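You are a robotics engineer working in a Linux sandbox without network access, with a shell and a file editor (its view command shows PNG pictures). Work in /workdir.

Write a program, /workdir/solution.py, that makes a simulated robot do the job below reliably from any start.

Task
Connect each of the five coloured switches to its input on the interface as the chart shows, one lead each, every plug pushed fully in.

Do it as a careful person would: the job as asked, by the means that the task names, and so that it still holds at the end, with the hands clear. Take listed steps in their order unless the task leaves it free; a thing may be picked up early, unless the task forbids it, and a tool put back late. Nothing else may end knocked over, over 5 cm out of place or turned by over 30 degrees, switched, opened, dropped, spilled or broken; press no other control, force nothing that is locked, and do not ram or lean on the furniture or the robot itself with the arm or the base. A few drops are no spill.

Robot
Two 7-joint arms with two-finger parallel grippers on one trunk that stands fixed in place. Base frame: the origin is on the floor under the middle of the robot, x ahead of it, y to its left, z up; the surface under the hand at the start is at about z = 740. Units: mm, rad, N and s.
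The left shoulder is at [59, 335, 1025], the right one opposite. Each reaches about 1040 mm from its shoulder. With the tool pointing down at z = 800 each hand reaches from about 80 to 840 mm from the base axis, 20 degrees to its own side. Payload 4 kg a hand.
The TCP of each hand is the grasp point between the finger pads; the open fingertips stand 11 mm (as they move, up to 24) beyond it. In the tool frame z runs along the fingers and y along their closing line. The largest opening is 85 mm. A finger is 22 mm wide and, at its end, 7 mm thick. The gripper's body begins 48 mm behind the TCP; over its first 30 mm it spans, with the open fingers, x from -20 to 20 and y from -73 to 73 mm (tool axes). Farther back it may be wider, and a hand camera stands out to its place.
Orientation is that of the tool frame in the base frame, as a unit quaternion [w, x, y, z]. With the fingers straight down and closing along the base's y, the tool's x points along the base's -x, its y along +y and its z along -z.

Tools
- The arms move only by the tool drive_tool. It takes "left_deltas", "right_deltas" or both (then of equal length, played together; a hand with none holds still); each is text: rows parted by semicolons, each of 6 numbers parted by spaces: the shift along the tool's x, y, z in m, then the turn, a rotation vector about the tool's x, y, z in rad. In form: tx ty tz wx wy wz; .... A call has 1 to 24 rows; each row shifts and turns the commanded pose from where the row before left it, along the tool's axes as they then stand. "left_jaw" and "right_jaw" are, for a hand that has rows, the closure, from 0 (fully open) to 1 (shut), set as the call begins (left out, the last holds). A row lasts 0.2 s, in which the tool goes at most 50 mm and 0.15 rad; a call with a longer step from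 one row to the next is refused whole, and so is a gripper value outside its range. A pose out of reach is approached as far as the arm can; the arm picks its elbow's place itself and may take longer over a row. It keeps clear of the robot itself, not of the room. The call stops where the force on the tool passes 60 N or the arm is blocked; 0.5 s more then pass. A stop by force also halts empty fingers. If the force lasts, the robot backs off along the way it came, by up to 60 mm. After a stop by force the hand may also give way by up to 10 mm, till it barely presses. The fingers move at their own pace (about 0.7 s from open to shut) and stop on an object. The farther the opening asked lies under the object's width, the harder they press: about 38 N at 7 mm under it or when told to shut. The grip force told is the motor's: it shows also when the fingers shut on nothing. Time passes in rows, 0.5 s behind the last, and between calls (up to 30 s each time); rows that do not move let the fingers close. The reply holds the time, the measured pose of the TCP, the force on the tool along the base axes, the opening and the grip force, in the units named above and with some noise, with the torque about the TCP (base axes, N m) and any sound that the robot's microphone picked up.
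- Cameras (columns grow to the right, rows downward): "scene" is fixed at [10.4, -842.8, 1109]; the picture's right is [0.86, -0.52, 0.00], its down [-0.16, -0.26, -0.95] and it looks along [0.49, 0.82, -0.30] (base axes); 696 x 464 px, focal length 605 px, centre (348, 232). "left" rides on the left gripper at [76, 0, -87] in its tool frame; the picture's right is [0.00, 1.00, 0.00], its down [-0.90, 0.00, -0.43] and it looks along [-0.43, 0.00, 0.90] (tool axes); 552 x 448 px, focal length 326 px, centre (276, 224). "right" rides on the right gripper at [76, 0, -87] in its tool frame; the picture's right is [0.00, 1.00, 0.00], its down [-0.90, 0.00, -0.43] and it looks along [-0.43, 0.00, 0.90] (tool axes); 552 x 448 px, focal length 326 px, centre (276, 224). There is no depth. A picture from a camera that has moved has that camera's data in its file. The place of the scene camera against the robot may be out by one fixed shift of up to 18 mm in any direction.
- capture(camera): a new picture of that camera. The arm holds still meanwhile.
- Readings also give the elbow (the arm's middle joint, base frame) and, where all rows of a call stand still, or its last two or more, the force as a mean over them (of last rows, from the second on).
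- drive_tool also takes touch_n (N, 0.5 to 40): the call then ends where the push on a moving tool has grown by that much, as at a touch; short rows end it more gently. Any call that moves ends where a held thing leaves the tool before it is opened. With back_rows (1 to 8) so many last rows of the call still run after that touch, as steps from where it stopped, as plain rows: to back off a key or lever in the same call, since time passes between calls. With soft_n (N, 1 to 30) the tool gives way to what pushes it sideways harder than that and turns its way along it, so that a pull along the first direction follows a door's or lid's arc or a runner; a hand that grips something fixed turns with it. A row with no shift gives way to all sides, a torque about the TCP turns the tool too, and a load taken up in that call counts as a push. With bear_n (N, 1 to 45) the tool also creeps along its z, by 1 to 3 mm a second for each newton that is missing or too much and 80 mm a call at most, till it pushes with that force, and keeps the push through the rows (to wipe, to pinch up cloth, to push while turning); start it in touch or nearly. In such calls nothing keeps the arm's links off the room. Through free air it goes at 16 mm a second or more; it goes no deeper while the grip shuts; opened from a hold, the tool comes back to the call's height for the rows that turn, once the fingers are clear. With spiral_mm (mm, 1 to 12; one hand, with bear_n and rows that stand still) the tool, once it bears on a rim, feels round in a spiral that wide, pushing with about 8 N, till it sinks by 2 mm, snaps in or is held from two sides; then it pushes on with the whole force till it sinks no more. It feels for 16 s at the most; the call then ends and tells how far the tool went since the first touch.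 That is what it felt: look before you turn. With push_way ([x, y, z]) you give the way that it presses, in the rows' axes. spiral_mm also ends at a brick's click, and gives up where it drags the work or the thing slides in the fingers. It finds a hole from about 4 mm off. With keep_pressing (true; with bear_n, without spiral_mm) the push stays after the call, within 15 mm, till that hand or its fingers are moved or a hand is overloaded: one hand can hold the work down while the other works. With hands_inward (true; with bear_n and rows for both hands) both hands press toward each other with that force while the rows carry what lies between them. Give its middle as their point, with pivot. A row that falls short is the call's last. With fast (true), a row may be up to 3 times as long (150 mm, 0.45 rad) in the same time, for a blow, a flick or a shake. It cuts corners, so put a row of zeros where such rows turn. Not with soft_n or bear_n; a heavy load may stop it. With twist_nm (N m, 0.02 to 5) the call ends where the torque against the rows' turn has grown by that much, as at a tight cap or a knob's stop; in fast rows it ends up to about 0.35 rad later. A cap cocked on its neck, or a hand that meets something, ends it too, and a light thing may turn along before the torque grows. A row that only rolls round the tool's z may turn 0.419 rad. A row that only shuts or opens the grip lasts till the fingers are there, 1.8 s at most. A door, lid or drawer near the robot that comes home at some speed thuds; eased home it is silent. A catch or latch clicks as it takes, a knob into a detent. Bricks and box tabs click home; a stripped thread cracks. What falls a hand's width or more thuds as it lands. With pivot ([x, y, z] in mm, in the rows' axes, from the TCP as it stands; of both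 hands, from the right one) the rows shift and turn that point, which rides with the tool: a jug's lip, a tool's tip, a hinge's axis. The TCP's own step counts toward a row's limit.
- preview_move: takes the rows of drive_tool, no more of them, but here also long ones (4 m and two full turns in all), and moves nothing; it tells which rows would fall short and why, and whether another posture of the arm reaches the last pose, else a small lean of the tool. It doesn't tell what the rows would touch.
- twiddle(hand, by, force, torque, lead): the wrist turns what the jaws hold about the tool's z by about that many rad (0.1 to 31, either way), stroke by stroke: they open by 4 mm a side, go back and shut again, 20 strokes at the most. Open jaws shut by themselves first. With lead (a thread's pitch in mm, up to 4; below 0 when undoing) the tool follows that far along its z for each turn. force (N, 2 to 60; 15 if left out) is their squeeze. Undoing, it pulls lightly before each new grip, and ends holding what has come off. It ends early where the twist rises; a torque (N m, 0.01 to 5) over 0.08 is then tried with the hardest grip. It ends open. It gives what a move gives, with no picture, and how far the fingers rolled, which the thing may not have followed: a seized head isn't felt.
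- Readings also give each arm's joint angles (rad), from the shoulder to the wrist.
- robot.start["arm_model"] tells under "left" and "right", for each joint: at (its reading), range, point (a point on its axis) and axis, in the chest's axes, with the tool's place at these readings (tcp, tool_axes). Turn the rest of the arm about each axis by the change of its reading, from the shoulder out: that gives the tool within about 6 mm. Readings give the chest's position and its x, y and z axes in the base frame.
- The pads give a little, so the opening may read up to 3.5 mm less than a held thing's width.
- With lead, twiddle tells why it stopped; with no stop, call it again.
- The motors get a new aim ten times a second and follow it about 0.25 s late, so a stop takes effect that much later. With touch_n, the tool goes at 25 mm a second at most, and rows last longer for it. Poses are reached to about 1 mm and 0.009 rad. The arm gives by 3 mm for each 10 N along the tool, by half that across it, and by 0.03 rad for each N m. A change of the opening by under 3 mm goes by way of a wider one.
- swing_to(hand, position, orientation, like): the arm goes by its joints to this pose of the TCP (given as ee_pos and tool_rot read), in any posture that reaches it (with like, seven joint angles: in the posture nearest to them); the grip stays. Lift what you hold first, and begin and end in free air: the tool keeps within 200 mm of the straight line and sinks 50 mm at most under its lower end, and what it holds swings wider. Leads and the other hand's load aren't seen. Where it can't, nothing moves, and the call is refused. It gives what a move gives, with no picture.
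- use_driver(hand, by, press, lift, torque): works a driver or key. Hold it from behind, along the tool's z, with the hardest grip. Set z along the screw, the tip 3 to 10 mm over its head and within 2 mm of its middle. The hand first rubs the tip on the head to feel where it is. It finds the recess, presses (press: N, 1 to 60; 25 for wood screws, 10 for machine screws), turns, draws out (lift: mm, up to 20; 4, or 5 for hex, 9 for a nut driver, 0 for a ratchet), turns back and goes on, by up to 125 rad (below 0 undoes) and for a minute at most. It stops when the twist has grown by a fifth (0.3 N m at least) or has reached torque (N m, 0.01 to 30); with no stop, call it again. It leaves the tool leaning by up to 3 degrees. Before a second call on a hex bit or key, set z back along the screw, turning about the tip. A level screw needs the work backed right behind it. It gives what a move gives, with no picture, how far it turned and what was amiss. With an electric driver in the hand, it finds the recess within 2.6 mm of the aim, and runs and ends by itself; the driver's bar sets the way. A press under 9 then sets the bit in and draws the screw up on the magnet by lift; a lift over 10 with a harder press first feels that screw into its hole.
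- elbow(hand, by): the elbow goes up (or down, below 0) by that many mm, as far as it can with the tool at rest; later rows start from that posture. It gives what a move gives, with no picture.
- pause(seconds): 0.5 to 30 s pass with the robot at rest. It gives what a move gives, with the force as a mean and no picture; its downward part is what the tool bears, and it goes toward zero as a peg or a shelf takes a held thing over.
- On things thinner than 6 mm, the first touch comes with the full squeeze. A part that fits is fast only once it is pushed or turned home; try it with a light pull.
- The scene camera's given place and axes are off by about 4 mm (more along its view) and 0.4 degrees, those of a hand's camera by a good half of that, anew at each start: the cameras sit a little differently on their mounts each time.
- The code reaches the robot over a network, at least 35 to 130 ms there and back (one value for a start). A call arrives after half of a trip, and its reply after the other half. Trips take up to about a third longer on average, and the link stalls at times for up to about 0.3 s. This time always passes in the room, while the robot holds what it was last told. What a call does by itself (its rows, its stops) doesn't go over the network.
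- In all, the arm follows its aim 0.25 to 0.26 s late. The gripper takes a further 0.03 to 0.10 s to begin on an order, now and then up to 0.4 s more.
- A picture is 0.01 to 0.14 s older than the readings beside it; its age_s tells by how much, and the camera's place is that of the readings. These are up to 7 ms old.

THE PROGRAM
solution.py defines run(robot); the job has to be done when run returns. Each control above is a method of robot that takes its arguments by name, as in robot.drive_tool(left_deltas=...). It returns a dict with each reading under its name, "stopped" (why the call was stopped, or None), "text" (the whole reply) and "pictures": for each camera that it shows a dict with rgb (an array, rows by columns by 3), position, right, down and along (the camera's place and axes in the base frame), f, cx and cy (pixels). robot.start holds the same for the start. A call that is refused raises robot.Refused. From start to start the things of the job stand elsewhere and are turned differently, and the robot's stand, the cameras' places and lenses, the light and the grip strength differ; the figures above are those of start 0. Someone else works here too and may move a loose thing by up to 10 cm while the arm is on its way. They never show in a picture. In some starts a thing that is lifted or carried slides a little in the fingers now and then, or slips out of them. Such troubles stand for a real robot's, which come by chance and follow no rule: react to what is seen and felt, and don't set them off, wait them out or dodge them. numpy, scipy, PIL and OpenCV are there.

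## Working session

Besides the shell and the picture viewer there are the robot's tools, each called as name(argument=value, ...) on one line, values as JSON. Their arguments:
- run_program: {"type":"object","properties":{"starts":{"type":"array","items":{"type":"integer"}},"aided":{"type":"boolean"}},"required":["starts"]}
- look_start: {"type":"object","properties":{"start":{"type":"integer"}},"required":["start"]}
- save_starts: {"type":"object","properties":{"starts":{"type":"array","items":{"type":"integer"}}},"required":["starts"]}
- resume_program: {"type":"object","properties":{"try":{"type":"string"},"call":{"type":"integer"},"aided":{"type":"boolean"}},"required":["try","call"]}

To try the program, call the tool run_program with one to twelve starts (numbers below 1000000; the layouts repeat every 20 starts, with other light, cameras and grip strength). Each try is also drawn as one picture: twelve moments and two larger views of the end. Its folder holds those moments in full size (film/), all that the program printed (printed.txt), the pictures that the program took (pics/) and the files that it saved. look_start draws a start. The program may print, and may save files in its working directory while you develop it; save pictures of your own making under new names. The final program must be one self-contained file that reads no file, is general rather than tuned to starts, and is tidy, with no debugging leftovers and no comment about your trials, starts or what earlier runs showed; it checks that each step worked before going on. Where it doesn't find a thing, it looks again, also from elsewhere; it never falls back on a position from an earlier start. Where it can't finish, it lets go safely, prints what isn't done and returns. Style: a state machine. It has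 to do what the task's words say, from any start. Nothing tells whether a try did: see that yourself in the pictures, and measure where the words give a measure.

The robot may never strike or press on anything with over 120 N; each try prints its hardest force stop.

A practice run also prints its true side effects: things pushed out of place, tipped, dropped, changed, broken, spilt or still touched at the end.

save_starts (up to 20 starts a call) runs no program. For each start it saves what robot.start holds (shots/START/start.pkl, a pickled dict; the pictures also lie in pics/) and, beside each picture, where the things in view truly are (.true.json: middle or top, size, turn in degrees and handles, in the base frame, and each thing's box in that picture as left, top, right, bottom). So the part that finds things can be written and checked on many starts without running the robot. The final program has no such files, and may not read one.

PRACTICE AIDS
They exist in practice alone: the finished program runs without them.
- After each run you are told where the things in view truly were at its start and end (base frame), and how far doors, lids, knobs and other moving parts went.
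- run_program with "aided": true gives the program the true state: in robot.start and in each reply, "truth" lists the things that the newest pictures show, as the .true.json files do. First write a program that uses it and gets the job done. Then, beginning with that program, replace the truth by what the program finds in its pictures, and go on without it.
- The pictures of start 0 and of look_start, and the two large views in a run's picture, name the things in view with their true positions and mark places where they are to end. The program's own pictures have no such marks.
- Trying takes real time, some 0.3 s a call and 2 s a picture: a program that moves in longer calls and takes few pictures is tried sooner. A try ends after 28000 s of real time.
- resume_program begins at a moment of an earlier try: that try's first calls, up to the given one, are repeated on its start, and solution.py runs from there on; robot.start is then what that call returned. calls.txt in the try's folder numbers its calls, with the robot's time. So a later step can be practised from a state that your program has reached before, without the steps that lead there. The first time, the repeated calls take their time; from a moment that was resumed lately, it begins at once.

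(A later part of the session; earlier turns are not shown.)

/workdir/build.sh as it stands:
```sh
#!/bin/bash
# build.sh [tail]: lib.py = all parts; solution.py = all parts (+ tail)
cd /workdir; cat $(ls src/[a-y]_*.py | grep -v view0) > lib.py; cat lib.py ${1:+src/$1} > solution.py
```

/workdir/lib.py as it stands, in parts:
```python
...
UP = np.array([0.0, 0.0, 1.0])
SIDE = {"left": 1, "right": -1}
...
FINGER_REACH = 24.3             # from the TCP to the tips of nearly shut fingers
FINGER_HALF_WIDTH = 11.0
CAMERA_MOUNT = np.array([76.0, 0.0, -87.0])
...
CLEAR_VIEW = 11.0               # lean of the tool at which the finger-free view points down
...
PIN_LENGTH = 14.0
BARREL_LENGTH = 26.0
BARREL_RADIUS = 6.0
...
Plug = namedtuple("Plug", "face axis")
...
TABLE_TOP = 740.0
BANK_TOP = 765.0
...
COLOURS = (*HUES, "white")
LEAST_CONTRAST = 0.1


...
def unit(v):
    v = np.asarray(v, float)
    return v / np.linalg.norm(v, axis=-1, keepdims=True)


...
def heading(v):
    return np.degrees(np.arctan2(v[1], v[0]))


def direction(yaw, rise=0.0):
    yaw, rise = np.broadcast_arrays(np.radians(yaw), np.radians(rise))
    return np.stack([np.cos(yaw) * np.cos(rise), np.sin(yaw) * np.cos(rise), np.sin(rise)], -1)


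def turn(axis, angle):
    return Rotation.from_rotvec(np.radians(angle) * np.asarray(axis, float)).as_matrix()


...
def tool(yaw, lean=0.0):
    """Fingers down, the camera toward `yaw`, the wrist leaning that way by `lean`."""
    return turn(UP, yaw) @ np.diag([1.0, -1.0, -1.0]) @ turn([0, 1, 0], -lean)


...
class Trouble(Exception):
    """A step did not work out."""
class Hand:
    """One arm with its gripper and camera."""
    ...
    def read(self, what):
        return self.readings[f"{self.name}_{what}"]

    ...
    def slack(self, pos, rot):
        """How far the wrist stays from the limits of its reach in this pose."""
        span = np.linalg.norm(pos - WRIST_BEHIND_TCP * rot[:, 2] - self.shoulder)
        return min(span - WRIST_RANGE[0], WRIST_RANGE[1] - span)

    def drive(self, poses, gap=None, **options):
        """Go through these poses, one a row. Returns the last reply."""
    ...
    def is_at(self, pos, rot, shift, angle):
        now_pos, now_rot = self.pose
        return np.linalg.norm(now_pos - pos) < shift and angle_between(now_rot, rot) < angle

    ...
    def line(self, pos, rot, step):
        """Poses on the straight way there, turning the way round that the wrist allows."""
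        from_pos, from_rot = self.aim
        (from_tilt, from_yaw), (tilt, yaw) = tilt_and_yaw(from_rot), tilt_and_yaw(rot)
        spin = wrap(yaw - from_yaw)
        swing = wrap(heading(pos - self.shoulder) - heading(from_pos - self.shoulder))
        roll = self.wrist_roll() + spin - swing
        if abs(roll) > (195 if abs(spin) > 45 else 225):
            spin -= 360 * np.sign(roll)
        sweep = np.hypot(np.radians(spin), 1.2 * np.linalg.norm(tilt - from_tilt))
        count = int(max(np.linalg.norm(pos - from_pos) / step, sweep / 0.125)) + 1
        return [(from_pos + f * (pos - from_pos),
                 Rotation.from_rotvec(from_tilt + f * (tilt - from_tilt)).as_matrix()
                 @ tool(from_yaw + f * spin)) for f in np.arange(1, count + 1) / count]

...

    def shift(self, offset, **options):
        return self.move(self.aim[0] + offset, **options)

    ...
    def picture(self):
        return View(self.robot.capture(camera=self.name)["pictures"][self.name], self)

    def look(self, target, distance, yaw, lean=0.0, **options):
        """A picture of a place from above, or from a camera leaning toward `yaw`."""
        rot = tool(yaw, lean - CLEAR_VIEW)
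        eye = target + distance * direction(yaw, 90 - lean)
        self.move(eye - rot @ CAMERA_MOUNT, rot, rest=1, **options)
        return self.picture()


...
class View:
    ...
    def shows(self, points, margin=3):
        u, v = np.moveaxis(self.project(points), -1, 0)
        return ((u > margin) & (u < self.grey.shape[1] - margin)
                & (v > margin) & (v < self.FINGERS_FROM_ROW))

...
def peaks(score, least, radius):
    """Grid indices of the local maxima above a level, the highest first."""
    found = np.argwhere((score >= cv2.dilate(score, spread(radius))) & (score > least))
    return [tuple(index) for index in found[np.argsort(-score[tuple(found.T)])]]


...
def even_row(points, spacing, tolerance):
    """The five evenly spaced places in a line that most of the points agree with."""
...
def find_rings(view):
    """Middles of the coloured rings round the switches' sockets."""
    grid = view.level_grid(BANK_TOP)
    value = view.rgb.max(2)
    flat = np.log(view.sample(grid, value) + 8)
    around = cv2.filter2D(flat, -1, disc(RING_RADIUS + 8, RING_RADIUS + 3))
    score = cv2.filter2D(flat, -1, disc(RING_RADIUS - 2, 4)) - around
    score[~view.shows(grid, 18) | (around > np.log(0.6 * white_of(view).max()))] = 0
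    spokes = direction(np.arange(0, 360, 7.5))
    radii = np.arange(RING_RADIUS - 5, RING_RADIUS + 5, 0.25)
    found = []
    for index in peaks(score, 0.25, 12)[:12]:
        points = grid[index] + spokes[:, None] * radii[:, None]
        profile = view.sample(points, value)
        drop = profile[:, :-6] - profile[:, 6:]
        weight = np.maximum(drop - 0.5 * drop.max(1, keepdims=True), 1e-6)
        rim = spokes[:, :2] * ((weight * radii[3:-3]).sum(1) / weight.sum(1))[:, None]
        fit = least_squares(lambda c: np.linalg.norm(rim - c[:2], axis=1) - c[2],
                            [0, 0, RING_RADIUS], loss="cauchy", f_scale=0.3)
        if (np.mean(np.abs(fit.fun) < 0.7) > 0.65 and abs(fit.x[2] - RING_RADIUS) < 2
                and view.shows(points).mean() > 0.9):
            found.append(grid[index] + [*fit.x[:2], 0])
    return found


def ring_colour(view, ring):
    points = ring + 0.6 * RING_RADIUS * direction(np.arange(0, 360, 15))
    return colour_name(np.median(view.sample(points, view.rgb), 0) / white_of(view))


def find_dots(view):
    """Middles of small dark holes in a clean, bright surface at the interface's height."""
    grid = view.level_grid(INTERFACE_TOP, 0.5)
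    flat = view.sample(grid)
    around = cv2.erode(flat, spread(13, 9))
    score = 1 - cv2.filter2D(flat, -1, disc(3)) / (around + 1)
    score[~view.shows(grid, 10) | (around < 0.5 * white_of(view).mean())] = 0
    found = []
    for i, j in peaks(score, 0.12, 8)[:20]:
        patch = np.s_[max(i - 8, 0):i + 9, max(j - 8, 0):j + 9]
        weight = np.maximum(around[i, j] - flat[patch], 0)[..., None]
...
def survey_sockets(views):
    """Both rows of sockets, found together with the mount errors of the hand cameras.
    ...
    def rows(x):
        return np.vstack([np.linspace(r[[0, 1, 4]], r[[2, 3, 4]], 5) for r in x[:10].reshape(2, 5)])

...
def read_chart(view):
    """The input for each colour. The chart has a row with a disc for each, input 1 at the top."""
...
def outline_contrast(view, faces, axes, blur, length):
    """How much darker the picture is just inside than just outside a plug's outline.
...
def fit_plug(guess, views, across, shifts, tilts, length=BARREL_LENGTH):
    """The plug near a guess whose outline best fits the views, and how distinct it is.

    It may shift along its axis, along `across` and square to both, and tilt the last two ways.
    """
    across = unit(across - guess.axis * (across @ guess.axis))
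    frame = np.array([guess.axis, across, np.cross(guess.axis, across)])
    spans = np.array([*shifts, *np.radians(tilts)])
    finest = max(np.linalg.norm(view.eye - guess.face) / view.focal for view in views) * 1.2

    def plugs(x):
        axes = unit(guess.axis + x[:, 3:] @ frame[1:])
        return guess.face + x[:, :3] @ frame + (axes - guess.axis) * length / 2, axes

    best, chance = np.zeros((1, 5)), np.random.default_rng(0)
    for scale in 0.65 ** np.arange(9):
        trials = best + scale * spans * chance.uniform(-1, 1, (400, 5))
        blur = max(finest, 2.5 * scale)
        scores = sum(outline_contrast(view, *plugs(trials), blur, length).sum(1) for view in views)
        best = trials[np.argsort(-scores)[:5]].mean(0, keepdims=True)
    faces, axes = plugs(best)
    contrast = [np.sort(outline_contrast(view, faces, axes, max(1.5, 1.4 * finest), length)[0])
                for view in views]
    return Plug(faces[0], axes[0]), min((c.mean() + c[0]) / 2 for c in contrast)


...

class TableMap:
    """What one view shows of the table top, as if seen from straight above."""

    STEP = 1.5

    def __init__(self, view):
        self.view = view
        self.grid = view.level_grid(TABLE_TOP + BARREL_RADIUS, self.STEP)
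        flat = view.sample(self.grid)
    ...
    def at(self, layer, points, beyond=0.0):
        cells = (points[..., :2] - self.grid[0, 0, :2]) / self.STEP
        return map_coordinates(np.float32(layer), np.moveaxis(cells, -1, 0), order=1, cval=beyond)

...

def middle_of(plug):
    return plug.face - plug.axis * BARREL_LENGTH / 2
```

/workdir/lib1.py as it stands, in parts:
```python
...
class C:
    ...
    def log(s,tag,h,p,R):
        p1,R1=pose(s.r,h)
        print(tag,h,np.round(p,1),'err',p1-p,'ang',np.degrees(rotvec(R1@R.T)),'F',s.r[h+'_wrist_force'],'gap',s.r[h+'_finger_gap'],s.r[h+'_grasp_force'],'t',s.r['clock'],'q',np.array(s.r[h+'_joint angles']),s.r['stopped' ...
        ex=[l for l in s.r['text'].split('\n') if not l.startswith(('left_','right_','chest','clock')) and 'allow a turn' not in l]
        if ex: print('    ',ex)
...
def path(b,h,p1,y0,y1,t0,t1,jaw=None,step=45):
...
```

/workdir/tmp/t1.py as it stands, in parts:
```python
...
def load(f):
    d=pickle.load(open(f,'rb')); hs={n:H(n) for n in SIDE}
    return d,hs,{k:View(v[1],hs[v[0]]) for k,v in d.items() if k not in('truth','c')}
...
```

```bash
cd /workdir; python - <<'E'
s=open('src/e_plugs.py').read()
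a=s.index('        found = []\n        for index in peaks(np.max(likeness')
b=s.index('def middle_of')
s=s[:a]+'''        found = []
        for index in peaks(np.max(likeness, 0), 0.65, 6):
            axis = direction(yaws[np.argmax([layer[index] for layer in likeness])])
            guess = Plug(self.grid[index] + axis * BARREL_LENGTH / 2, axis)
            around = self.at(self.brightness, self.grid[index] + 16 * direction(yaws))
            if around.mean() > 0.35 and self.view.shows(guess.face + np.outer([10, -45], axis), 6).all():
                plug, contrast = fit_plug(guess, [self.view], UP, (3, 0, 2), (0, 8))
                if contrast > LEAST_CONTRAST:
                    found.append(plug)
        return found

    def clearance(self, points):
        """How far these places are from anything but bare table."""
        bare = np.uint8((self.brightness > 0.45) & (self.dark < 0.17))
        return self.STEP * self.at(cv2.distanceTransform(bare, cv2.DIST_L2, 5), points)

    def clutter(self, plug):
        """How much lies where the fingers would close on a plug."""
        ahead, aside = np.meshgrid(np.arange(-12, 15, 2), [-19, -16, -13, -10, 10, 13, 16, 19])
        points = plug.face + ahead[..., None] * plug.axis + aside[..., None] * np.cross(UP, plug.axis)
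        return np.mean(self.at(self.dark, points) > 0.3)

    def was_without(self, plug):
        """Whether this view shows the place of a plug, and no barrel there."""
        points = middle_of(plug) + np.array(list(itertools.product((-9, -4, 0, 4, 9), (-3, 0, 3)))) @ [
            plug.axis, np.cross(UP, plug.axis)]
        return self.at(self.brightness, points).min() > 0.3 and self.at(self.dark, points).mean() < 0.25


'''+s[b:]
s=s.replace('''        scores = sum(outline_contrast(view, *plugs(trials), blur, length).sum(1) for view in views)
''','''        scores = sum(outline_contrast(view, *plugs(trials), blur, length).sum(1) for view in views)
        scores -= 0.01 * ((trials / (spans + 1e-9)) ** 2).sum(1)
''')
s+='''

def to_base(plug, pos, rot):
    return Plug(pos + rot @ plug.face, rot @ plug.axis)


def to_tool(plug, pos, rot):
    """A held plug in the tool's frame; the fingers centre it between them."""
    flat = np.array([1.0, 0.0, 1.0])
    return Plug(flat * ((plug.face - pos) @ rot), unit(flat * (plug.axis @ rot)))
'''
open('src/e_plugs.py','w').write(s)

s=open('src/a_head.py').read()
s=s.replace("LEAST_CONTRAST = 0.1\n",'''INTERFACE_SIZE = (42.0, 31.0, 142.0)    # before, behind and to each side of the middle socket
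BANK_SIZE = (32.0, 125.0, 237.0)
LEAST_CONTRAST = 0.24

# Handling.
PICK_GAP = 26.0
PICK_LENGTH = 10.0              # of the barrel, between the fingers that pick it up
PICK_DEPTH = 5.3                # of their tips below its axis
TAKE_GAP = 35.0
TAKE_PLAY = 3.0                 # between the fingers of the two hands
TRAVEL_HEIGHT = 920.0           # clear of seated plugs and their cables
HANG_LENGTH = 420.0             # from the hand that has picked up a plug to the tip of the other
OVERHANG = 45.0                 # of that plug beside the hand
TETHER = 320.0                  # how far a plug may be taken from its seated partner
PUSH_FORCE = 20.0
''')
open('src/a_head.py','w').write(s)

s=open('src/b_motion.py').read()
s=s.replace('''        if abs(roll) > (195 if abs(spin) > 45 else 225):''','''        if abs(roll) > (225 if abs(spin - swing) < 25 else 190):''')
a=s.index('        return [(from_pos + f')
b=s.index('    def shift(')
s=s[:a]+'''        poses = []
        for f in np.arange(1, count + 1) / count:
            on_way = from_pos + f * (pos - from_pos)
            turned = (Rotation.from_rotvec(from_tilt + f * (tilt - from_tilt)).as_matrix()
                      @ tool(from_yaw + f * spin))
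            poses.append((on_way, turned))
        return poses

    def move(self, pos, rot=None, step=42.0, rest=0, **options):
        """Go straight to a pose, and rest there for some rows. Tells whether a touch ended it."""
        pos = np.asarray(pos, float)
        rot = self.aim[1] if rot is None else rot
        for _ in range(3):
            stopped = self.drive(self.line(pos, rot, step) + [(pos, rot)] * rest, **options)["stopped"]
            if stopped and "touch_n" in options:
                return True
            if self.is_at(pos, rot, 8, 3):
                return False
            if stopped:
                break
        raise Trouble(f"the {self.name} hand did not get to {np.round(pos)}")

    def settle(self, pos, rot):
        """Take out what the arm has stopped short of a pose."""
        for _ in range(2):
            miss = pos - self.pose[0]
            if np.linalg.norm(miss) > 0.8:
                self.drive([(pos + miss / 2, rot)] * 2)
        self.aim = pos, rot

'''+s[b:]
a=s.index('    def look(')
s=s[:a]+'''    def look(self, target, distance, yaw, lean=0.0, roll=0.0, **options):
        """A picture of a place from above, or from a camera leaning toward `yaw` or beside it."""
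        hinge = unit(np.cross(UP, target - self.shoulder))
        for tip in sorted(range(-40, 41, 5), key=abs):
            swing = turn(hinge, tip) @ turn(direction(yaw), roll)
            rot = swing @ tool(yaw, lean - CLEAR_VIEW)
            pos = target + distance * swing @ direction(yaw, 90 - lean) - rot @ CAMERA_MOUNT
            if self.slack(pos, rot) > 0:
                self.move(pos, rot, rest=1, **options)
                return self.picture()
        raise Trouble(f"the {self.name} hand cannot look at {np.round(target)}")

    def pick_pose(self, plug):
        """The most upright pose round the front of a lying plug, the camera over its cable."""
        grip = plug.face - PICK_LENGTH * plug.axis
        slants = itertools.product(range(-9, 25, 3), (0, -4, 4, -8, 8))
        for lean, roll in sorted(slants, key=lambda s: abs(s[0]) + 4 * abs(s[1])):
            rot = tool(heading(-plug.axis), lean) @ turn([1, 0, 0], roll)
            pos = grip - rot @ [FINGER_HALF_WIDTH, 0, FINGER_REACH - PICK_DEPTH]
            if self.slack(pos, rot) > 0:
                return pos, rot
        return None

    def check_hold(self):
        if not self.holds_plug:
            raise Trouble(f"the {self.name} hand does not hold the plug")
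'''
open('src/b_motion.py','w').write(s)
E
cat > src/f_job.py <<'E'


# ---------------------------------------------------------------- the job

class Job:
    """The state machine. Each state is a method that returns the next one."""

    def __init__(self, robot):
        self.robot = robot
        readings = dict(robot.start)
        self.hands = [Hand(robot, name, readings) for name in SIDE]
        self.switches = self.inputs = self.chart = None
        self.seated = set()         # (colour, "input" or "switch")
        self.colour = None          # that the lead in work is for
        self.giver = self.taker = None
        self.plug = None            # the lying plug to be picked up next
        self.held = None            # the plug in the frame of the hand that holds it
        self.spot = None            # where the lead's loose end was laid
        self.before = None          # the table there, before it was laid
        self.failures = Counter()
        self.failed_picks = []

    def run(self, state):
        while state:
            try:
                state = state()
            except (Trouble, self.robot.Refused) as trouble:
                print(f"{state.__name__}: {trouble}")
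                state = self.after_trouble(state)

    def after_trouble(self, state):
        return None

    # -- places

    @property
    def end(self):
        """The end of the lead in work that goes in next."""
        return "switch" if (self.colour, "input") in self.seated else "input"

    def socket(self, colour, end):
        return self.switches[colour] if end == "switch" else self.inputs[self.chart[colour]]

    def place(self, ahead, aside, height):
        """A place given from the interface's middle socket."""
        return np.array([*self.inputs[3][:2] + (ahead, aside), height])

    def room(self, points):
        """How far these places are from the interface and the switch bank."""
        gaps = []
        for row, (before, behind, half) in ((self.inputs, INTERFACE_SIZE), (self.switches, BANK_SIZE)):
            row = np.array(sorted(row.values(), key=lambda socket: socket[1]))
            left = unit(row[4] - row[0])
            ahead, aside = (points - row[2]) @ np.cross(left, UP), (points - row[2]) @ left
            gaps.append(np.hypot(ahead - np.clip(ahead, -before, behind), aside - np.clip(aside, -half, half)))
        return np.min(gaps, 0)

    def meeting(self, side):
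        """Where a plug from that side changes hands."""
        return self.place(-35, side * 90, TRAVEL_HEIGHT)

    def other(self, hand):
        return self.hands[1 - self.hands.index(hand)]

    def rise(self, hand, **options):
        if hand.aim[0][2] < TRAVEL_HEIGHT - 30:
            hand.move([*hand.aim[0][:2], TRAVEL_HEIGHT], **options)

    def park(self, hand):
        self.rise(hand)
        middle = 0.0 if self.inputs is None else self.inputs[3][1]
        hand.move([420, middle + hand.side * 420, 1040], tool(-hand.side * 80))

    # -- states

    def survey(self):
        """Find the two rows of sockets, looking with both hands from several sides."""
        attempt = self.failures["survey"]
        left, right = self.hands
        self.park(left)
        for ahead, aside in ((480, 0), (480, -180), (480, 150), (620, 0), (360, 0)):
            view = right.look(np.array([ahead, aside, BANK_TOP]), 420 - 25 * attempt, 180, 18)
            bank = even_row(find_rings(view), (60, 120), 7)
            if bank is not None:
                break
        else:
            raise Trouble("the switch bank was not found")
        middle, views = bank[2] - [47, 0, 0], []
        for hand in (right, left):
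            for distance, yaw, lean in ((270, 180, 22), (290, -hand.side * 90, -15), (260, 0, -10)):
                views.append(hand.look(middle, distance + 15 * attempt, yaw, lean - 4 * attempt))
            hand.move([420, middle[1] + hand.side * 420, 1040], tool(-hand.side * 80))
        self.switches, self.inputs = survey_sockets(views)
        return self.read_plan

    def read_plan(self):
        """Read the chart that stands behind the switches."""
        hand = self.hands[0]
        for aside, distance in ((110, 400), (0, 450), (220, 400), (-120, 450), (110, 330)):
            self.chart = read_chart(hand.look(self.place(350, aside, 850), distance, 180, 50))
            if self.chart:
                print("chart:", self.chart)
                return self.choose_lead
        raise Trouble("the chart could not be read")

    def pick_cost(self, hand, plug, table):
        """How awkward a lying plug is to pick up."""
        pose = hand.pick_pose(plug)
        room = self.room(plug.face + np.outer([10, 0, -10], plug.axis)).min()
        if pose is None or room < 28:
            return np.inf
        failed = sum(np.linalg.norm(plug.face - place) < 15 for place in self.failed_picks)
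        return (1500 * table.clutter(plug) + 6 * np.degrees(np.arccos(-pose[1][2, 2].clip(-1, 1)))
                + 3 * max(50 - room, 0) + 300 * failed + 0.5 * abs(plug.face[1] - self.inputs[3][1]))

    def choose_lead(self):
        """Find a free lead, the nearest and clearest first, and the colour that it is for."""
        colours = [c for c in COLOURS if (c, "input") not in self.seated]
        if not colours:
            return self.finish
        for hand in self.hands:
            for aside in (260, 490):
                table = TableMap(hand.look(self.place(20, hand.side * aside, TABLE_TOP), 400, -hand.side * 90))
                plugs = [(self.pick_cost(hand, plug, table), plug) for plug in table.plugs()]
                cost, self.plug = min(plugs, key=lambda p: p[0], default=(np.inf, None))
                if cost < 800:
                    self.giver, self.taker = hand, self.other(hand)
                    self.colour = min(colours, key=lambda c: hand.side * self.switches[c][1])
                    return self.pick
            self.park(hand)
        raise Trouble("no free lead was found")

    def pick(self):
        """Pick a lying plug up by the front of its barrel."""
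        hand, middle = self.giver, middle_of(self.plug)
        self.failed_picks.append(self.plug.face)
        first = hand.look(middle, 240, heading(-self.plug.axis), roll=18, gap=PICK_GAP)
        near = [p for p in TableMap(first).plugs() if np.linalg.norm(middle_of(p) - middle) < 12]
        if not near or hand.pick_pose(near[0]) is None:
            raise Trouble("the plug is no longer where it was")
        pos, rot = hand.pick_pose(near[0])
        hand.move(pos + 75 * UP, rot, rest=1)
        plug, contrast = fit_plug(near[0], [first, hand.picture()], UP, (4, 5, 4), (4, 6))
        if contrast < LEAST_CONTRAST or hand.pick_pose(plug) is None:
            raise Trouble("the plug is no longer where it was")
        pos, rot = hand.pick_pose(plug)
        hand.move(pos + 9 * UP, rot, step=25, rest=1)
        hand.settle(pos + 9 * UP, rot)
        if hand.move(pos - 2 * UP, step=2.5, touch_n=3):
            hand.shift(0.8 * UP)
        hand.grip(0)
        hand.check_hold()
        self.held = to_tool(plug, [*hand.pose[0][:2], pos[2]], rot)
        self.rise(hand, step=30)
        hand.check_hold()
        self.failed_picks.pop()
        return self.lay_out if self.end == "input" else self.hand_over

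    def clear_spot(self, hand, table):
        """A place for the loose end, and the way from there to where the hands meet."""
        meeting = self.meeting(hand.side)
        best, best_score = None, -np.inf
        spots = np.array([self.place(ahead, hand.side * aside, TABLE_TOP + BARREL_RADIUS)
                          for ahead in range(-110, 111, 10) for aside in range(190, 321, 10)])
        ways = unit((meeting - [0, hand.side * 60, 0] - spots) * [1, 1, 0])
        bodies = spots[:, None] + ways[:, None] * np.arange(0, 46, 15)[:, None]
        free = np.minimum(table.clearance(bodies), self.room(bodies) - 15).min(1)
        for spot, way, clearance in zip(spots, ways, free):
            pose = hand.pick_pose(Plug(spot, -way))
            stretch = np.linalg.norm((spot - self.socket(self.colour, "input"))[:2])
            if pose is not None and stretch < TETHER:
                score = (min(clearance, 50) + 0.5 * min(hand.slack(pose[0], tool(heading(way))), 30)
                         - 0.05 * abs(stretch - 260))
                if score > best_score:
                    best, best_score = (spot, way), score
        return best

    def lay_out(self):
        """Lift the whole lead and lay its loose end down where it can be found again."""
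        hand, high = self.giver, TABLE_TOP + HANG_LENGTH + 55
        hand.move([*hand.aim[0][:2], high], step=30)
        hand.check_hold()
        hand.move(self.place(-50, hand.side * 440, high), tool(0, -20), step=30, rest=4)
        hand.check_hold()
        self.before = TableMap(hand.picture())
        self.spot, way = self.clear_spot(hand, self.before)
        above = self.spot - OVERHANG * way
        hand.move([*above[:2], high], tool(heading(way)), step=25, rest=4)
        hand.move([*above[:2], TABLE_TOP + HANG_LENGTH], step=20)
        drop = hand.aim[0][2] - TRAVEL_HEIGHT
        run = min(drop, np.linalg.norm((self.meeting(hand.side) - above)[:2]))
        hand.shift(run * way - drop * UP, step=25)
        hand.check_hold()
        return self.hand_over

    def hand_over(self):
        """The other hand takes the plug from behind, along its axis."""
        giver, taker = self.giver, self.taker
        rot = tool(-giver.side * 90, -45)
        giver.move(self.meeting(giver.side) - rot @ self.held.face, rot, step=30, rest=1)
        giver.check_hold()
        plug = to_base(self.held, *giver.pose)
        pos, rot = giver.pose
        rear = self.held.face - 0.75 * BARREL_LENGTH * self.held.axis
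        pos = pos + rot @ [FINGER_HALF_WIDTH + TAKE_PLAY + FINGER_REACH, 0, rear[2]]
        rot = -rot[:, ::-1]
        taker.move(pos - 70 * rot[:, 2], rot, gap=TAKE_GAP)
        taker.move(pos, step=20, rest=1)
        taker.settle(pos, rot)
        giver.check_hold()
        taker.grip(0)
        taker.check_hold()
        self.held = to_tool(plug, *taker.pose)
        giver.grip(TAKE_GAP)
        giver.shift(-60 * giver.aim[1][:, 2], step=25)
        taker.check_hold()
        return self.measure

    def push_yaw(self):
        return YAWS[self.end]

    def measure(self):
        """See with the free hand's camera how the plug sits in the fingers."""
        giver, taker = self.giver, self.taker
        slant = tool(giver.side * 90, -45)
        rot = slant @ turn(UP, 90 * giver.side * (1 if self.push_yaw() == 0 else -1))
        target = self.meeting(giver.side)
        taker.move(target - rot @ self.held.face, rot, rest=1)
        taker.check_hold()
        view = giver.look(target, 150, -giver.side * 90, -45, roll=giver.side * -13)
        guess = to_base(self.held, *taker.pose)
        plug, contrast = fit_plug(guess, [view], taker.pose[1][:, 0], (4, 5, 0), (12, 0), length=9)
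        if contrast < LEAST_CONTRAST:
            raise Trouble("the held plug was not made out")
        self.held = to_tool(plug, *taker.pose)
        self.park(giver)
        return self.insert

    def insert(self):
        """Push the plug into its socket."""
        hand, socket = self.taker, self.socket(self.colour, self.end)
        rot = tool(self.push_yaw(), np.degrees(np.arctan2(-self.held.axis[0], self.held.axis[2])))
        home = socket - rot @ self.held.face
        hand.move([*home[:2], TRAVEL_HEIGHT + 10], rot, step=30)
        above = home + (PIN_LENGTH + 5) * UP
        hand.move(above, step=25, rest=1)
        hand.settle(above, rot)
        hand.check_hold()
        reply = hand.drive([hand.aim] * 4, bear_n=PUSH_FORCE, spiral_mm=4, push_way=list(self.held.axis))
        if hand.pose[0][2] - home[2] > 2:
            raise Trouble("the plug did not go in")
        hand.grip(24)
        self.rise(hand, step=20)
        self.seated.add((self.colour, self.end))
        self.park(hand)
        return self.choose_lead if (self.colour, "switch") in self.seated else self.find_other_end

    def find_other_end(self):
        """Find the loose plug of the lead whose first plug is seated."""
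        hand = self.giver
        table = TableMap(hand.look(self.spot, 330, -hand.side * 90))
        new = [p for p in table.plugs() if self.before.was_without(p) and self.pick_cost(hand, p, table) < 800]
        if len(new) != 1:
            raise Trouble("the lead's other plug was not found")
        self.plug = new[0]
        return self.pick

    def finish(self):
        for hand in self.hands:
            self.park(hand)
        return None


YAWS = {"input": 180, "switch": 0}
E
cat > src/z_dev.py <<'E'


# ======== development harness ========
import pickle, time, os, sys
import glob as _glob
RESUME = None
exec(open('/workdir/tmp/cfg.py').read())
np.set_printoptions(precision=1, suppress=True, linewidth=170)
LOG = open('log.txt', 'w')
def log(*a):
    print(*a, file=LOG, flush=True)

class Spy:
    def __init__(s, robot):
        s.r = robot; s.start = robot.start; s.Refused = robot.Refused; s.n = RESUME[1] if RESUME else 0; s.truth = {}
    def __getattr__(s, name):
        def call(**k):
            out = getattr(s.r, name)(**k); s.n += 1
            if name == 'capture':
                pickle.dump((k['camera'], out['pictures'][k['camera']], out.get('truth')), open(f'v{s.n:04d}.pkl', 'wb'))
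                log(f'  [{s.n}] capture', k['camera'])
            elif 'clock' in out:
                h = 'left' if 'left_deltas' in k or k.get('hand') == 'left' else 'right'
                extra = [l for l in out['text'].split('\n') if 'heard' in l or 'since' in l or 'left the' in l]
                log(f'  [{s.n}] t{out["clock"]:.0f} {h[0]}', np.array(out[h + '_ee_pos']), 'F', np.array(out[h + '_wrist_force']),
                    'gap', out[h + '_finger_gap'], round(out[h + '_grasp_force']), 'q', np.array(out[h + '_joint angles']),
                    {a: b for a, b in k.items() if a.endswith('_n')} or '', (out['stopped'] or '')[:110], extra or '')
            return out
        return call

def _state(self):
    d = dict(self.__dict__); d.pop('robot', None); return d
Job.__getstate__ = Hand.__getstate__ = _state
_fit = fit_plug
def fit_plug(guess, views, across, shifts, tilts, length=BARREL_LENGTH):
    p, c = _fit(guess, views, across, shifts, tilts, length)
    if len(views) > 1 or length != BARREL_LENGTH or shifts[1]:
        log('  fit', p.face, 'yaw', round(heading(p.axis)), 'rise', round(np.degrees(np.arcsin(p.axis[2])), 1), 'moved', p.face - guess.face, 'turned', round(np.degrees(np.arccos(min(1, p.axis @ guess.axis))), 1), 'c', round(float(c), 2))
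    return p, c

class _U(pickle.Unpickler):
    def find_class(s, m, n):
        return globals()[n] if n in ('Job', 'Hand', 'View', 'TableMap', 'Plug') else super().find_class(m, n)

def run(robot):
    import types
    me = types.ModuleType('devsol'); sys.modules['devsol'] = me
    for c in (Job, Hand, View, TableMap, Plug):
        c.__module__ = 'devsol'; setattr(me, c.__name__, c)
    spy = Spy(robot); t0 = time.time()
    if RESUME:
        job, first = _U(open(f'/workdir/runs/{RESUME[0]}/s{RESUME[1]:04d}.pkl', 'rb')).load()
        job.robot = spy
        for h in job.hands: h.robot = spy
        if len(RESUME) > 2: first = RESUME[2]
    else:
        job, first = Job(spy), 'survey'
    def traced(name):
        f = getattr(job, name)
        def g():
            saved = {k: job.__dict__.pop(k) for k in STATES if k in job.__dict__}
            pickle.dump((job, name), open(f's{spy.n:04d}.pkl', 'wb')); job.__dict__.update(saved)
            log(f'== {name} @{spy.n} real {time.time() - t0:.0f}', job.colour, job.colour and job.end, 'held', job.held and (job.held.face, round(np.degrees(np.arctan2(job.held.axis[0], job.held.axis[2])), 1)), 'spot', job.spot)
            if hook(job, name, spy): return None
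            try:
                return f()
            except Exception as e:
                log('  !!', repr(e)); raise
        g.__name__ = name
        return g
    for name in STATES:
        if hasattr(job, name): setattr(job, name, traced(name))
    job.run(getattr(job, first))
    print('seated', len(job.seated), 'calls', spy.n, 'real', round(time.time() - t0))

STATES = 'survey read_plan choose_lead pick lay_out hand_over measure insert find_other_end finish recover unplug inspect clear_socket put_down give_up'.split()
E
cat > tmp/cfg.py <<'E'
def hook(job,name,spy):
    if name in('hand_over','measure','find_other_end','choose_lead'): spy.capture(camera='scene')
    return name=='choose_lead' and len(job.seated)>=2
E
./build.sh z_dev.py; python -c "
import sys; sys.path.insert(0,'.')
from lib import *
np.set_printoptions(precision=2,suppress=True)
for side in (1,-1):
  A=tool(-side*90,-45); B=-A[:,::-1]; print(np.abs(B-tool(side*90,-45)).max(), (B@turn(UP,90*side))[:,0])
  print(turn(direction(-side*90),side*-13)@direction(-side*90,135))
ax=unit([0.2,0,1]); print(tool(30,np.degrees(np.arctan2(-ax[0],ax[2])))@ax, tool(30,np.degrees(np.arctan2(ax[0],ax[2])))@ax)
"
```

```text
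4.440892098500626e-16 [1. 0. 0.]
[0.16 0.71 0.69]
4.440892098500626e-16 [ 1. -0.  0.]
[ 0.16 -0.71  0.69]
[ 0.33  0.19 -0.92] [-0. -0. -1.]
```

```bash
cd /workdir; sed -i 's/np.arctan2(-self.held.axis\[0\]/np.arctan2(self.held.axis[0]/; s/roll=giver.side \* -13/roll=giver.side * -16/' src/f_job.py; ./build.sh z_dev.py
```

```text
(no output)
```

run_program(starts=[0], aided=true)

```text
start 0: the program ran to its end; ended at 170 s after 92 calls; force stops 0; side effects: none; picture: runs/009_start0/film.png
truly, at the start (base frame, mm): jack lead middle [585.0, 431.0, 742.0]; jack plug middle [467.0, 446.0, 746.0], turned 82.0 degrees; jack plug middle [469.0, 406.0, 746.0], turned 57.0 degrees; jack lead middle [392.0, 330.0, 742.0]; jack plug middle [278.0, 366.0, 746.0], turned 72.0 degrees; jack plug middle [273.0, 327.0, 746.0], turned 46.0 degrees; jack lead middle [428.0, 225.0, 742.0]; jack plug middle [317.0, 226.0, 746.0], turned 74.0 degrees; jack plug middle [313.0, 187.0, 746.0], turned 61.0 degrees; jack lead middle [375.0, -255.0, 742.0]; jack plug middle [262.0, -216.0, 746.0], turned 71.0 degrees; jack plug middle [256.0, -255.0, 746.0], turned 53.0 degrees; jack lead middle [501.0, -473.0, 742.0]; jack plug middle [399.0, -411.0, 746.0], turned 58.0 degrees; jack plug middle [384.0, -448.0, 746.0], turned 33.0 degrees; red access switch middle [542.0, 150.0, 780.0], slid to -0.0 (shut 0.0, open 3.0)
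truly, at the end (base frame, mm): jack lead middle [585.0, 431.0, 742.0]; jack plug middle [467.0, 446.0, 746.0], turned 82.0 degrees; jack plug middle [469.0, 406.0, 746.0], turned 57.0 degrees; jack lead middle [392.0, 330.0, 742.0]; jack plug middle [278.0, 366.0, 746.0], turned 72.0 degrees; jack plug middle [273.0, 327.0, 746.0], turned 46.0 degrees; jack lead middle [385.0, -89.0, 808.0]; jack plug middle [458.0, -190.0, 775.0], turned -133.0 degrees; jack plug middle [364.0, -20.0, 785.0], turned 170.0 degrees; jack lead middle [375.0, -255.0, 742.0]; jack plug middle [262.0, -216.0, 746.0], turned 71.0 degrees; jack plug middle [256.0, -255.0, 746.0], turned 53.0 degrees; jack lead middle [501.0, -473.0, 742.0]; jack plug middle [399.0, -411.0, 746.0], turned 58.0 degrees; jack plug middle [384.0, -448.0, 746.0], turned 33.0 degrees; red access switch middle [542.0, 150.0, 780.0], slid to -0.0 (shut 0.0, open 3.0)
truly, parts that move: red access switch slides from 0 (shut) to 3 (open) mm: -0 at the start, -0 to -0 on the way, -0 at the end; blue access switch slides from 0 (shut) to 3 (open) mm: -0 at the start, -0 to -0 on the way, -0 at the end; green access switch slides from 0 (shut) to 3 (open) mm: -0 at the start, -0 to -0 on the way, -0 at the end; white access switch slides from 0 (shut) to 3 (open) mm: -0 at the start, -0 to -0 on the way, -0 at the end; yellow access switch slides from 0 (shut) to 3 (open) mm: -0 at the start, -0 to -0 on the way, -0 at the end
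chart: {'green': 1, 'blue': 2, 'white': 3, 'yellow': 4, 'red': 5}
seated 2 calls 92 real 280
```

```bash
cd /workdir; cut -c1-230 runs/009_start0/log.txt
```

```text
== survey @0 real 0 None None held None spot None
  [1] t4 l [ 419.9  419.1 1042.3] F [-0.3 -0.5  0.7] gap 85.2 0 q [-0.5  0.2 -0.3  1.7  0.   1.3  1.6]   
  [2] t5 r [ 436.2   -0.8 1088.3] F [-0.4  0.6 -0.8] gap 85.2 0 q [ 0.5  0.4 -0.4  1.2  0.3  1.4  2.2]   
  [3] capture right
  [4] t7 r [399.9 -17.3 946.2] F [0.  0.  0.2] gap 85.2 0 q [ 0.6  0.4 -0.4  1.7  0.4  0.9  2. ]   
  [5] capture right
  [6] t11 r [ 409.4 -123.   931.3] F [-0.5  0.4 -0.6] gap 85.2 0 q [-0.   0.3 -0.3  2.  -0.5  0.8  1.7]   
  [7] capture right
  [8] t15 r [324.7 -17.6 913.6] F [ 0.5 -0.1 -0.5] gap 85.2 0 q [ 1.8  0.4  0.9  2.1 -0.   0.6 -0.9]   
  [9] capture right
  [10] t19 r [ 419.  -436.7 1041.8] F [-0.6  0.   0.8] gap 85.2 0 q [ 0.3  0.2  0.7  1.7 -0.1  1.3  1.9]   
  [11] t22 l [397.8 -16.8 944.3] F [ 0.2 -0.6  0.3] gap 85.2 0 q [ 0.4  0.5 -0.7  1.7  0.6  1.   1.8]   
  [12] capture left
  [13] t26 l [408.9  87.5 932.8] F [-0.6 -0.5 -0.4] gap 85.2 0 q [-0.2  0.4 -0.7  2.  -0.2  0.7  1.4]   
  [14] capture left
  [15] t30 l [324.2 -16.9 911.7] F [0.3 0.8 0. ] gap 85.2 0 q [ 1.6  0.4  0.7  2.   0.1  0.6 -1.1]   
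  [16] capture left
  [17] t34 l [ 419.8  402.4 1041. ] F [ 0.7 -0.2  0.1] gap 85.2 0 q [-0.3  0.2 -0.1  1.7  0.   1.3  1.6]   
== read_plan @17 real 38 None None held None spot None
  [18] t41 l [ 521.1   90.  1087.6] F [-1.1  0.9 -0.2] gap 85.2 0 q [ 0.3  0.2 -0.5  1.8  0.8  0.8  1.9]   
  [19] capture left
== choose_lead @19 real 46 None None held None spot None
  [20] capture scene
  [21] t46 l [ 385.8  298.3 1040.6] F [-0.1 -0.8  0.4] gap 85.2 0 q [-0.2  0.1 -0.1  1.8 -0.2  1.3  1.7]   
  [22] capture left
== pick @22 real 52 white input held None spot None
  [23] t52 l [252.2 148.3 878.8] F [-1.1 -0.4 -1. ] gap 26.6 0 q [ 1.   0.3 -0.2  2.2  0.5  0.9 -1.4]   
  [24] capture left
  [25] t55 l [300.6 187.8 839. ] F [-0.7 -0.7 -0.7] gap 26.6 0 q [ 0.2  0.3 -0.4  2.3  0.3  0.5 -0.7]   
  [26] capture left
  fit [301.8 187.8 745.5] yaw 175 rise 1.0 moved [ 0.1  0.1 -0.5] turned 1.2 c 0.32
  [27] t56 l [301.3 187.8 773.7] F [-0.6  0.1  0.8] gap 26.6 0 q [ 0.4  0.5 -0.2  2.4  0.4  0.3 -0.9]   
  [28] t58 l [300.  187.6 763.6] F [-0.1 -0.6  0.6] gap 26.6 0 q [ 0.4  0.6 -0.2  2.4  0.5  0.2 -0.9] {'touch_n': 3} stopped in row 5 (left hand): the force on the tool changed by as much as was asked; the commanded pose now li 
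  [29] t59 l [300.3 187.5 765. ] F [-0.1  0.6 -0.1] gap 26.6 0 q [ 0.4  0.6 -0.2  2.4  0.4  0.2 -0.9]   
  [30] t60 l [299.5 188.  764.7] F [ 1.5 -0.8  2.6] gap 11.8 38 q [ 0.4  0.6 -0.2  2.4  0.5  0.2 -0.9]   
  [31] t62 l [301.3 188.6 921.7] F [1.2 0.7 0.3] gap 11.8 38 q [ 0.1  0.1 -0.5  2.2  0.1  0.8 -0.5]   
== lay_out @31 real 71 white input held (array([ 2.3,  0. , 18.8]), np.float64(-91.0)) spot None
  [32] t65 l [ 300.2  187.9 1214. ] F [ 0.4 -0.8  0.5] gap 11.8 38 q [ 0.1 -0.  -0.4  1.4 -0.   1.8 -0.4]   
  [33] t68 l [ 314.5  419.6 1214. ] F [ 0.1  0.3 -0.7] gap 11.8 38 q [-0.2 -0.3  0.2  1.6 -0.1  1.5  0.4]   
  [34] capture left
  [35] t73 l [ 370.2  284.9 1215.6] F [-0.3 -0.2 -0.7] gap 11.8 38 q [ 0.2  0.   0.1  1.3 -0.   1.8  1.6]   
  [36] t74 l [ 370.6  284.6 1159.6] F [-0.3  1.   0.1] gap 11.8 38 q [ 0.2 -0.   0.1  1.5  0.   1.6  1.6]   
  [37] t77 l [336.8  67.3 918.9] F [ 0.1  0.8 -0.4] gap 11.4 38 q [ 0.6  0.3 -0.2  1.9  0.1  0.9  0.9]   
== hand_over @37 real 100 white input held (array([ 2.3,  0. , 18.8]), np.float64(-91.0)) spot [363.7 239.9 746. ]
  [38] capture scene
  [39] t80 l [329.6  85.8 931.4] F [ 0.4 -0.6 -0.6] gap 11.4 37 q [-0.5  0.4 -0.8  2.3 -1.   0.6  2.2]   
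  [40] t83 r [328.9  -5.3 995.3] F [ 0.1 -0.1 -1.1] gap 35.0 0 q [ 0.7  0.2  0.3  2.2 -1.2  0.9  2.1]   
  [41] t84 r [330.5  45.9 943.8] F [ 1.3  0.  -0.1] gap 35.0 0 q [ 0.7  0.3  0.2  2.2 -1.4  0.8  2.3]   
  [42] t86 r [330.1  44.9 945.2] F [ 1.1 -0.2 -0.3] gap 35.0 0 q [ 0.7  0.3  0.2  2.2 -1.4  0.8  2.3]   
  [43] t87 r [330.   44.9 945.1] F [-0.9 -0.9 -0.6] gap 12.0 38 q [ 0.7  0.3  0.2  2.2 -1.4  0.8  2.3]   
  [44] t88 l [328.6  85.1 932.4] F [ 0.   0.6 -0.1] gap 35.5 0 q [-0.5  0.4 -0.8  2.3 -1.   0.6  2.2]   
  [45] t89 l [330.7 126.3 974. ] F [-1.  -1.1 -0.4] gap 35.1 0 q [-0.7  0.3 -0.8  2.3 -0.9  0.8  2.2]   
== measure @45 real 120 white input held (array([ 0.4, -0. , 36.3]), np.float64(1.0)) spot [363.7 239.9 746. ]
  [46] capture scene
  [47] t94 r [329.1  45.2 947.7] F [ 0.4 -0.3  0.1] gap 11.5 38 q [-0.3  0.6 -1.1  2.2 -0.6  0.2  3.1]   
  [48] t95 l [328.1 146.3 915.6] F [-0.5  0.5  0.2] gap 35.9 0 q [-0.7  0.7 -0.6  2.2 -0.8  0.9  2.2]   
  [49] capture left
  fit [326.5  71.2 921.7] yaw 97 rise -44.8 moved [-2.4  0.3 -0.3] turned 4.1 c 0.71
  [50] t98 l [ 419.3  402.2 1040.8] F [ 1.1 -0.9 -0.3] gap 35.9 0 q [-0.5  0.2 -0.4  1.7  0.1  1.3  1.5]   
== insert @50 real 145 white input held (array([ 2.8,  0. , 36.7]), np.float64(5.1)) spot [363.7 239.9 746. ]
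  [51] t101 r [363.8 -20.3 929.7] F [ 0.3  0.4 -1.2] gap 11.5 38 q [ 0.6  0.4 -0.3  1.8  0.3  0.9  2.1]   
  [52] t102 r [363.3 -19.4 831.3] F [ 0.5 -0.3 -0.9] gap 11.5 38 q [ 0.6  0.6 -0.3  1.9  0.4  0.6  2. ]   
  [53] t103 r [362.8 -20.5 830.6] F [ 0.8 -0.2 -0.9] gap 11.5 38 q [ 0.6  0.6 -0.3  1.9  0.4  0.6  2. ]   
  [54] t108 r [363.7 -19.9 810.8] F [-0.3  0.5  0.3] gap 11.5 38 q [ 0.7  0.6 -0.3  1.9  0.4  0.6  1.9] {'bear_n': 20.0} stopped in row 4 (right hand): it sank and bears again, or is held from two sides; the commanded pose is now 
  [55] t109 r [363.7 -19.9 810.7] F [0.  0.3 0.4] gap 24.5 0 q [ 0.7  0.6 -0.3  1.9  0.4  0.6  1.9]   
  [56] t111 r [364.6 -21.3 920.2] F [ 1.  -0.8 -0.1] gap 24.5 0 q [ 0.6  0.4 -0.4  1.8  0.3  0.9  2.1]   
  [57] t114 r [ 421.9 -438.5 1040.5] F [ 0.5 -0.3  0.1] gap 24.5 0 q [-0.2  0.2  0.1  1.7 -0.   1.3  1.7]   
== find_other_end @57 real 174 white switch held (array([ 2.8,  0. , 36.7]), np.float64(5.1)) spot [363.7 239.9 746. ]
  [58] capture scene
  [59] t116 l [363.5 298.6 975.2] F [ 0.4  0.9 -0.1] gap 35.6 0 q [-0.5  0.1 -0.5  2.  -0.2  1.   1.7]   
  [60] capture left
== pick @60 real 179 white switch held (array([ 2.8,  0. , 36.7]), np.float64(5.1)) spot [363.7 239.9 746. ]
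  [61] t120 l [320.  203.6 884.4] F [ 0.4  0.3 -1.3] gap 26.3 0 q [ 0.4  0.1 -0.3  2.5  0.6  0.4 -0. ]   
  [62] capture left
  [63] t123 l [368.  188.7 841.4] F [-0.4  0.5  0.1] gap 26.3 0 q [ 0.1  0.4 -0.4  2.1  0.3  0.6  0.4]   
  [64] capture left
  fit [368.5 187.2 745.8] yaw 117 rise 1.5 moved [-0.2 -0.2 -0.2] turned 1.7 c 0.33
  [65] t125 l [368.1 187.3 772.7] F [ 0.1  0.8 -0.6] gap 26.3 0 q [ 0.3  0.6 -0.2  2.2  0.4  0.4  0.3]   
  [66] t126 l [368.1 187.5 773.9] F [-0.2  0.2  0.4] gap 26.3 0 q [ 0.3  0.6 -0.2  2.2  0.4  0.4  0.3]   
  [67] t128 l [368.5 188.8 763.6] F [-0.7  0.7  0.2] gap 26.3 0 q [ 0.3  0.6 -0.2  2.2  0.4  0.3  0.3] {'touch_n': 3} stopped in row 5 (left hand): the force on the tool changed by as much as was asked; the commanded pose now li 
  [68] t129 l [368.7 188.6 764.9] F [0.6 0.1 0.4] gap 26.3 0 q [ 0.3  0.6 -0.2  2.2  0.4  0.4  0.3]   
  [69] t130 l [368.3 188.7 764.8] F [ 0.2 -1.1 -0.3] gap 12.0 38 q [ 0.3  0.6 -0.2  2.2  0.4  0.3  0.3]   
  [70] t132 l [368.2 190.4 920.1] F [-0.1  0.2  0.3] gap 12.0 38 q [ 0.1  0.3 -0.4  2.   0.1  0.9  0.5]   
== hand_over @70 real 199 white switch held (array([ 1.4,  0. , 18.7]), np.float64(-91.5)) spot [363.7 239.9 746. ]
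  [71] capture scene
  [72] t135 l [327.7  84.3 933.5] F [-0.1  0.3 -0.2] gap 12.0 38 q [-0.7  0.5 -1.1  2.3 -0.8  0.4  2. ]   
  [73] t138 r [325.4  -7.1 995. ] F [0.2 0.4 0.4] gap 35.7 0 q [ 0.1  0.2 -0.3  2.2 -1.1  0.8  2. ]   
  [74] t139 r [327.8  44.9 947.4] F [0.6 0.1 0.4] gap 35.7 0 q [ 0.2  0.3 -0.4  2.2 -1.3  0.5  2.2]   
  [75] t140 r [328.2  43.3 946.4] F [ 0.4  0.4 -0.3] gap 35.7 0 q [ 0.2  0.3 -0.4  2.2 -1.3  0.5  2.2]   
  [76] t141 r [327.3  43.8 947.3] F [ 0.  -0.8 -0.2] gap 35.7 0 q [ 0.2  0.3 -0.4  2.2 -1.3  0.5  2.2]   
  [77] t143 r [327.8  43.7 947.2] F [ 0.1  1.5 -0.1] gap 12.0 38 q [ 0.2  0.3 -0.4  2.2 -1.3  0.5  2.2]   
  [78] t144 l [328.3  84.  931.9] F [ 0.5  0.3 -0.2] gap 35.3 0 q [-0.7  0.5 -1.1  2.3 -0.8  0.4  2. ]   
  [79] t146 l [328.5 126.7 974.1] F [ 0.  -0.7  0.1] gap 35.3 0 q [-1.   0.4 -1.1  2.3 -0.7  0.7  2. ]   
== measure @79 real 226 white switch held (array([ 0.3,  0. , 37. ]), np.float64(1.5)) spot [363.7 239.9 746. ]
  [80] capture scene
  [81] t149 r [328.1  44.4 944.7] F [ 0.1 -0.3 -0.6] gap 12.0 38 q [ 0.3  0.3 -0.3  2.2 -1.4  0.6  0.6]   
  [82] t150 l [328.2 146.2 914.8] F [ 0.9 -0.4 -0.2] gap 35.3 0 q [-0.8  0.8 -0.9  2.2 -0.6  0.7  2. ]   
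  [83] capture left
  fit [327.2  69.5 919.5] yaw 88 rise -45.1 moved [-1.3 -1.   1. ] turned 0.1 c 0.77
  [84] t153 l [ 419.6  400.1 1039.1] F [-0.2  0.7 -0.6] gap 35.3 0 q [-0.7  0.2 -0.7  1.7  0.1  1.3  1.4]   
== insert @84 real 247 white switch held (array([-1. , -0. , 35.6]), np.float64(1.5)) spot [363.7 239.9 746. ]
  [85] t156 r [ 458.5 -190.4  929.3] F [ 0.2  0.  -0.3] gap 11.7 38 q [ 0.6  0.4  0.3  1.8 -0.2  1.  -0.2]   
  [86] t158 r [ 460.4 -192.   817.8] F [0.7 0.4 0.4] gap 11.7 38 q [ 0.5  0.6  0.3  1.9 -0.2  0.7 -0.1]   
  [87] t159 r [ 460.9 -191.2  819. ] F [-0.6  0.1  0.1] gap 11.7 37 q [ 0.5  0.6  0.3  1.9 -0.2  0.7 -0.1]   
  [88] t164 r [ 459.8 -190.6  799.9] F [-0.1  0.3  0.6] gap 11.7 38 q [ 0.5  0.6  0.2  1.9 -0.3  0.7 -0.1] {'bear_n': 20.0} stopped in row 4 (right hand): it sank and bears again, or is held from two sides; the commanded pose is n
  [89] t165 r [ 459.9 -190.6  799.8] F [ 0.2  0.3 -0.1] gap 23.5 0 q [ 0.5  0.6  0.2  1.9 -0.3  0.7 -0.1]   
  [90] t167 r [ 460.2 -191.3  919.3] F [ 0.6 -0.5 -0.7] gap 23.5 0 q [ 0.5  0.4  0.3  1.8 -0.2  1.  -0.2]   
  [91] t170 r [ 418.8 -439.8 1039.3] F [0.7 0.1 0.2] gap 23.5 0 q [-0.1  0.2  0.2  1.7 -0.   1.3  1.7]   
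== choose_lead @91 real 279 white switch held (array([-1. , -0. , 35.6]), np.float64(1.5)) spot [363.7 239.9 746. ]
  [92] capture scene
```

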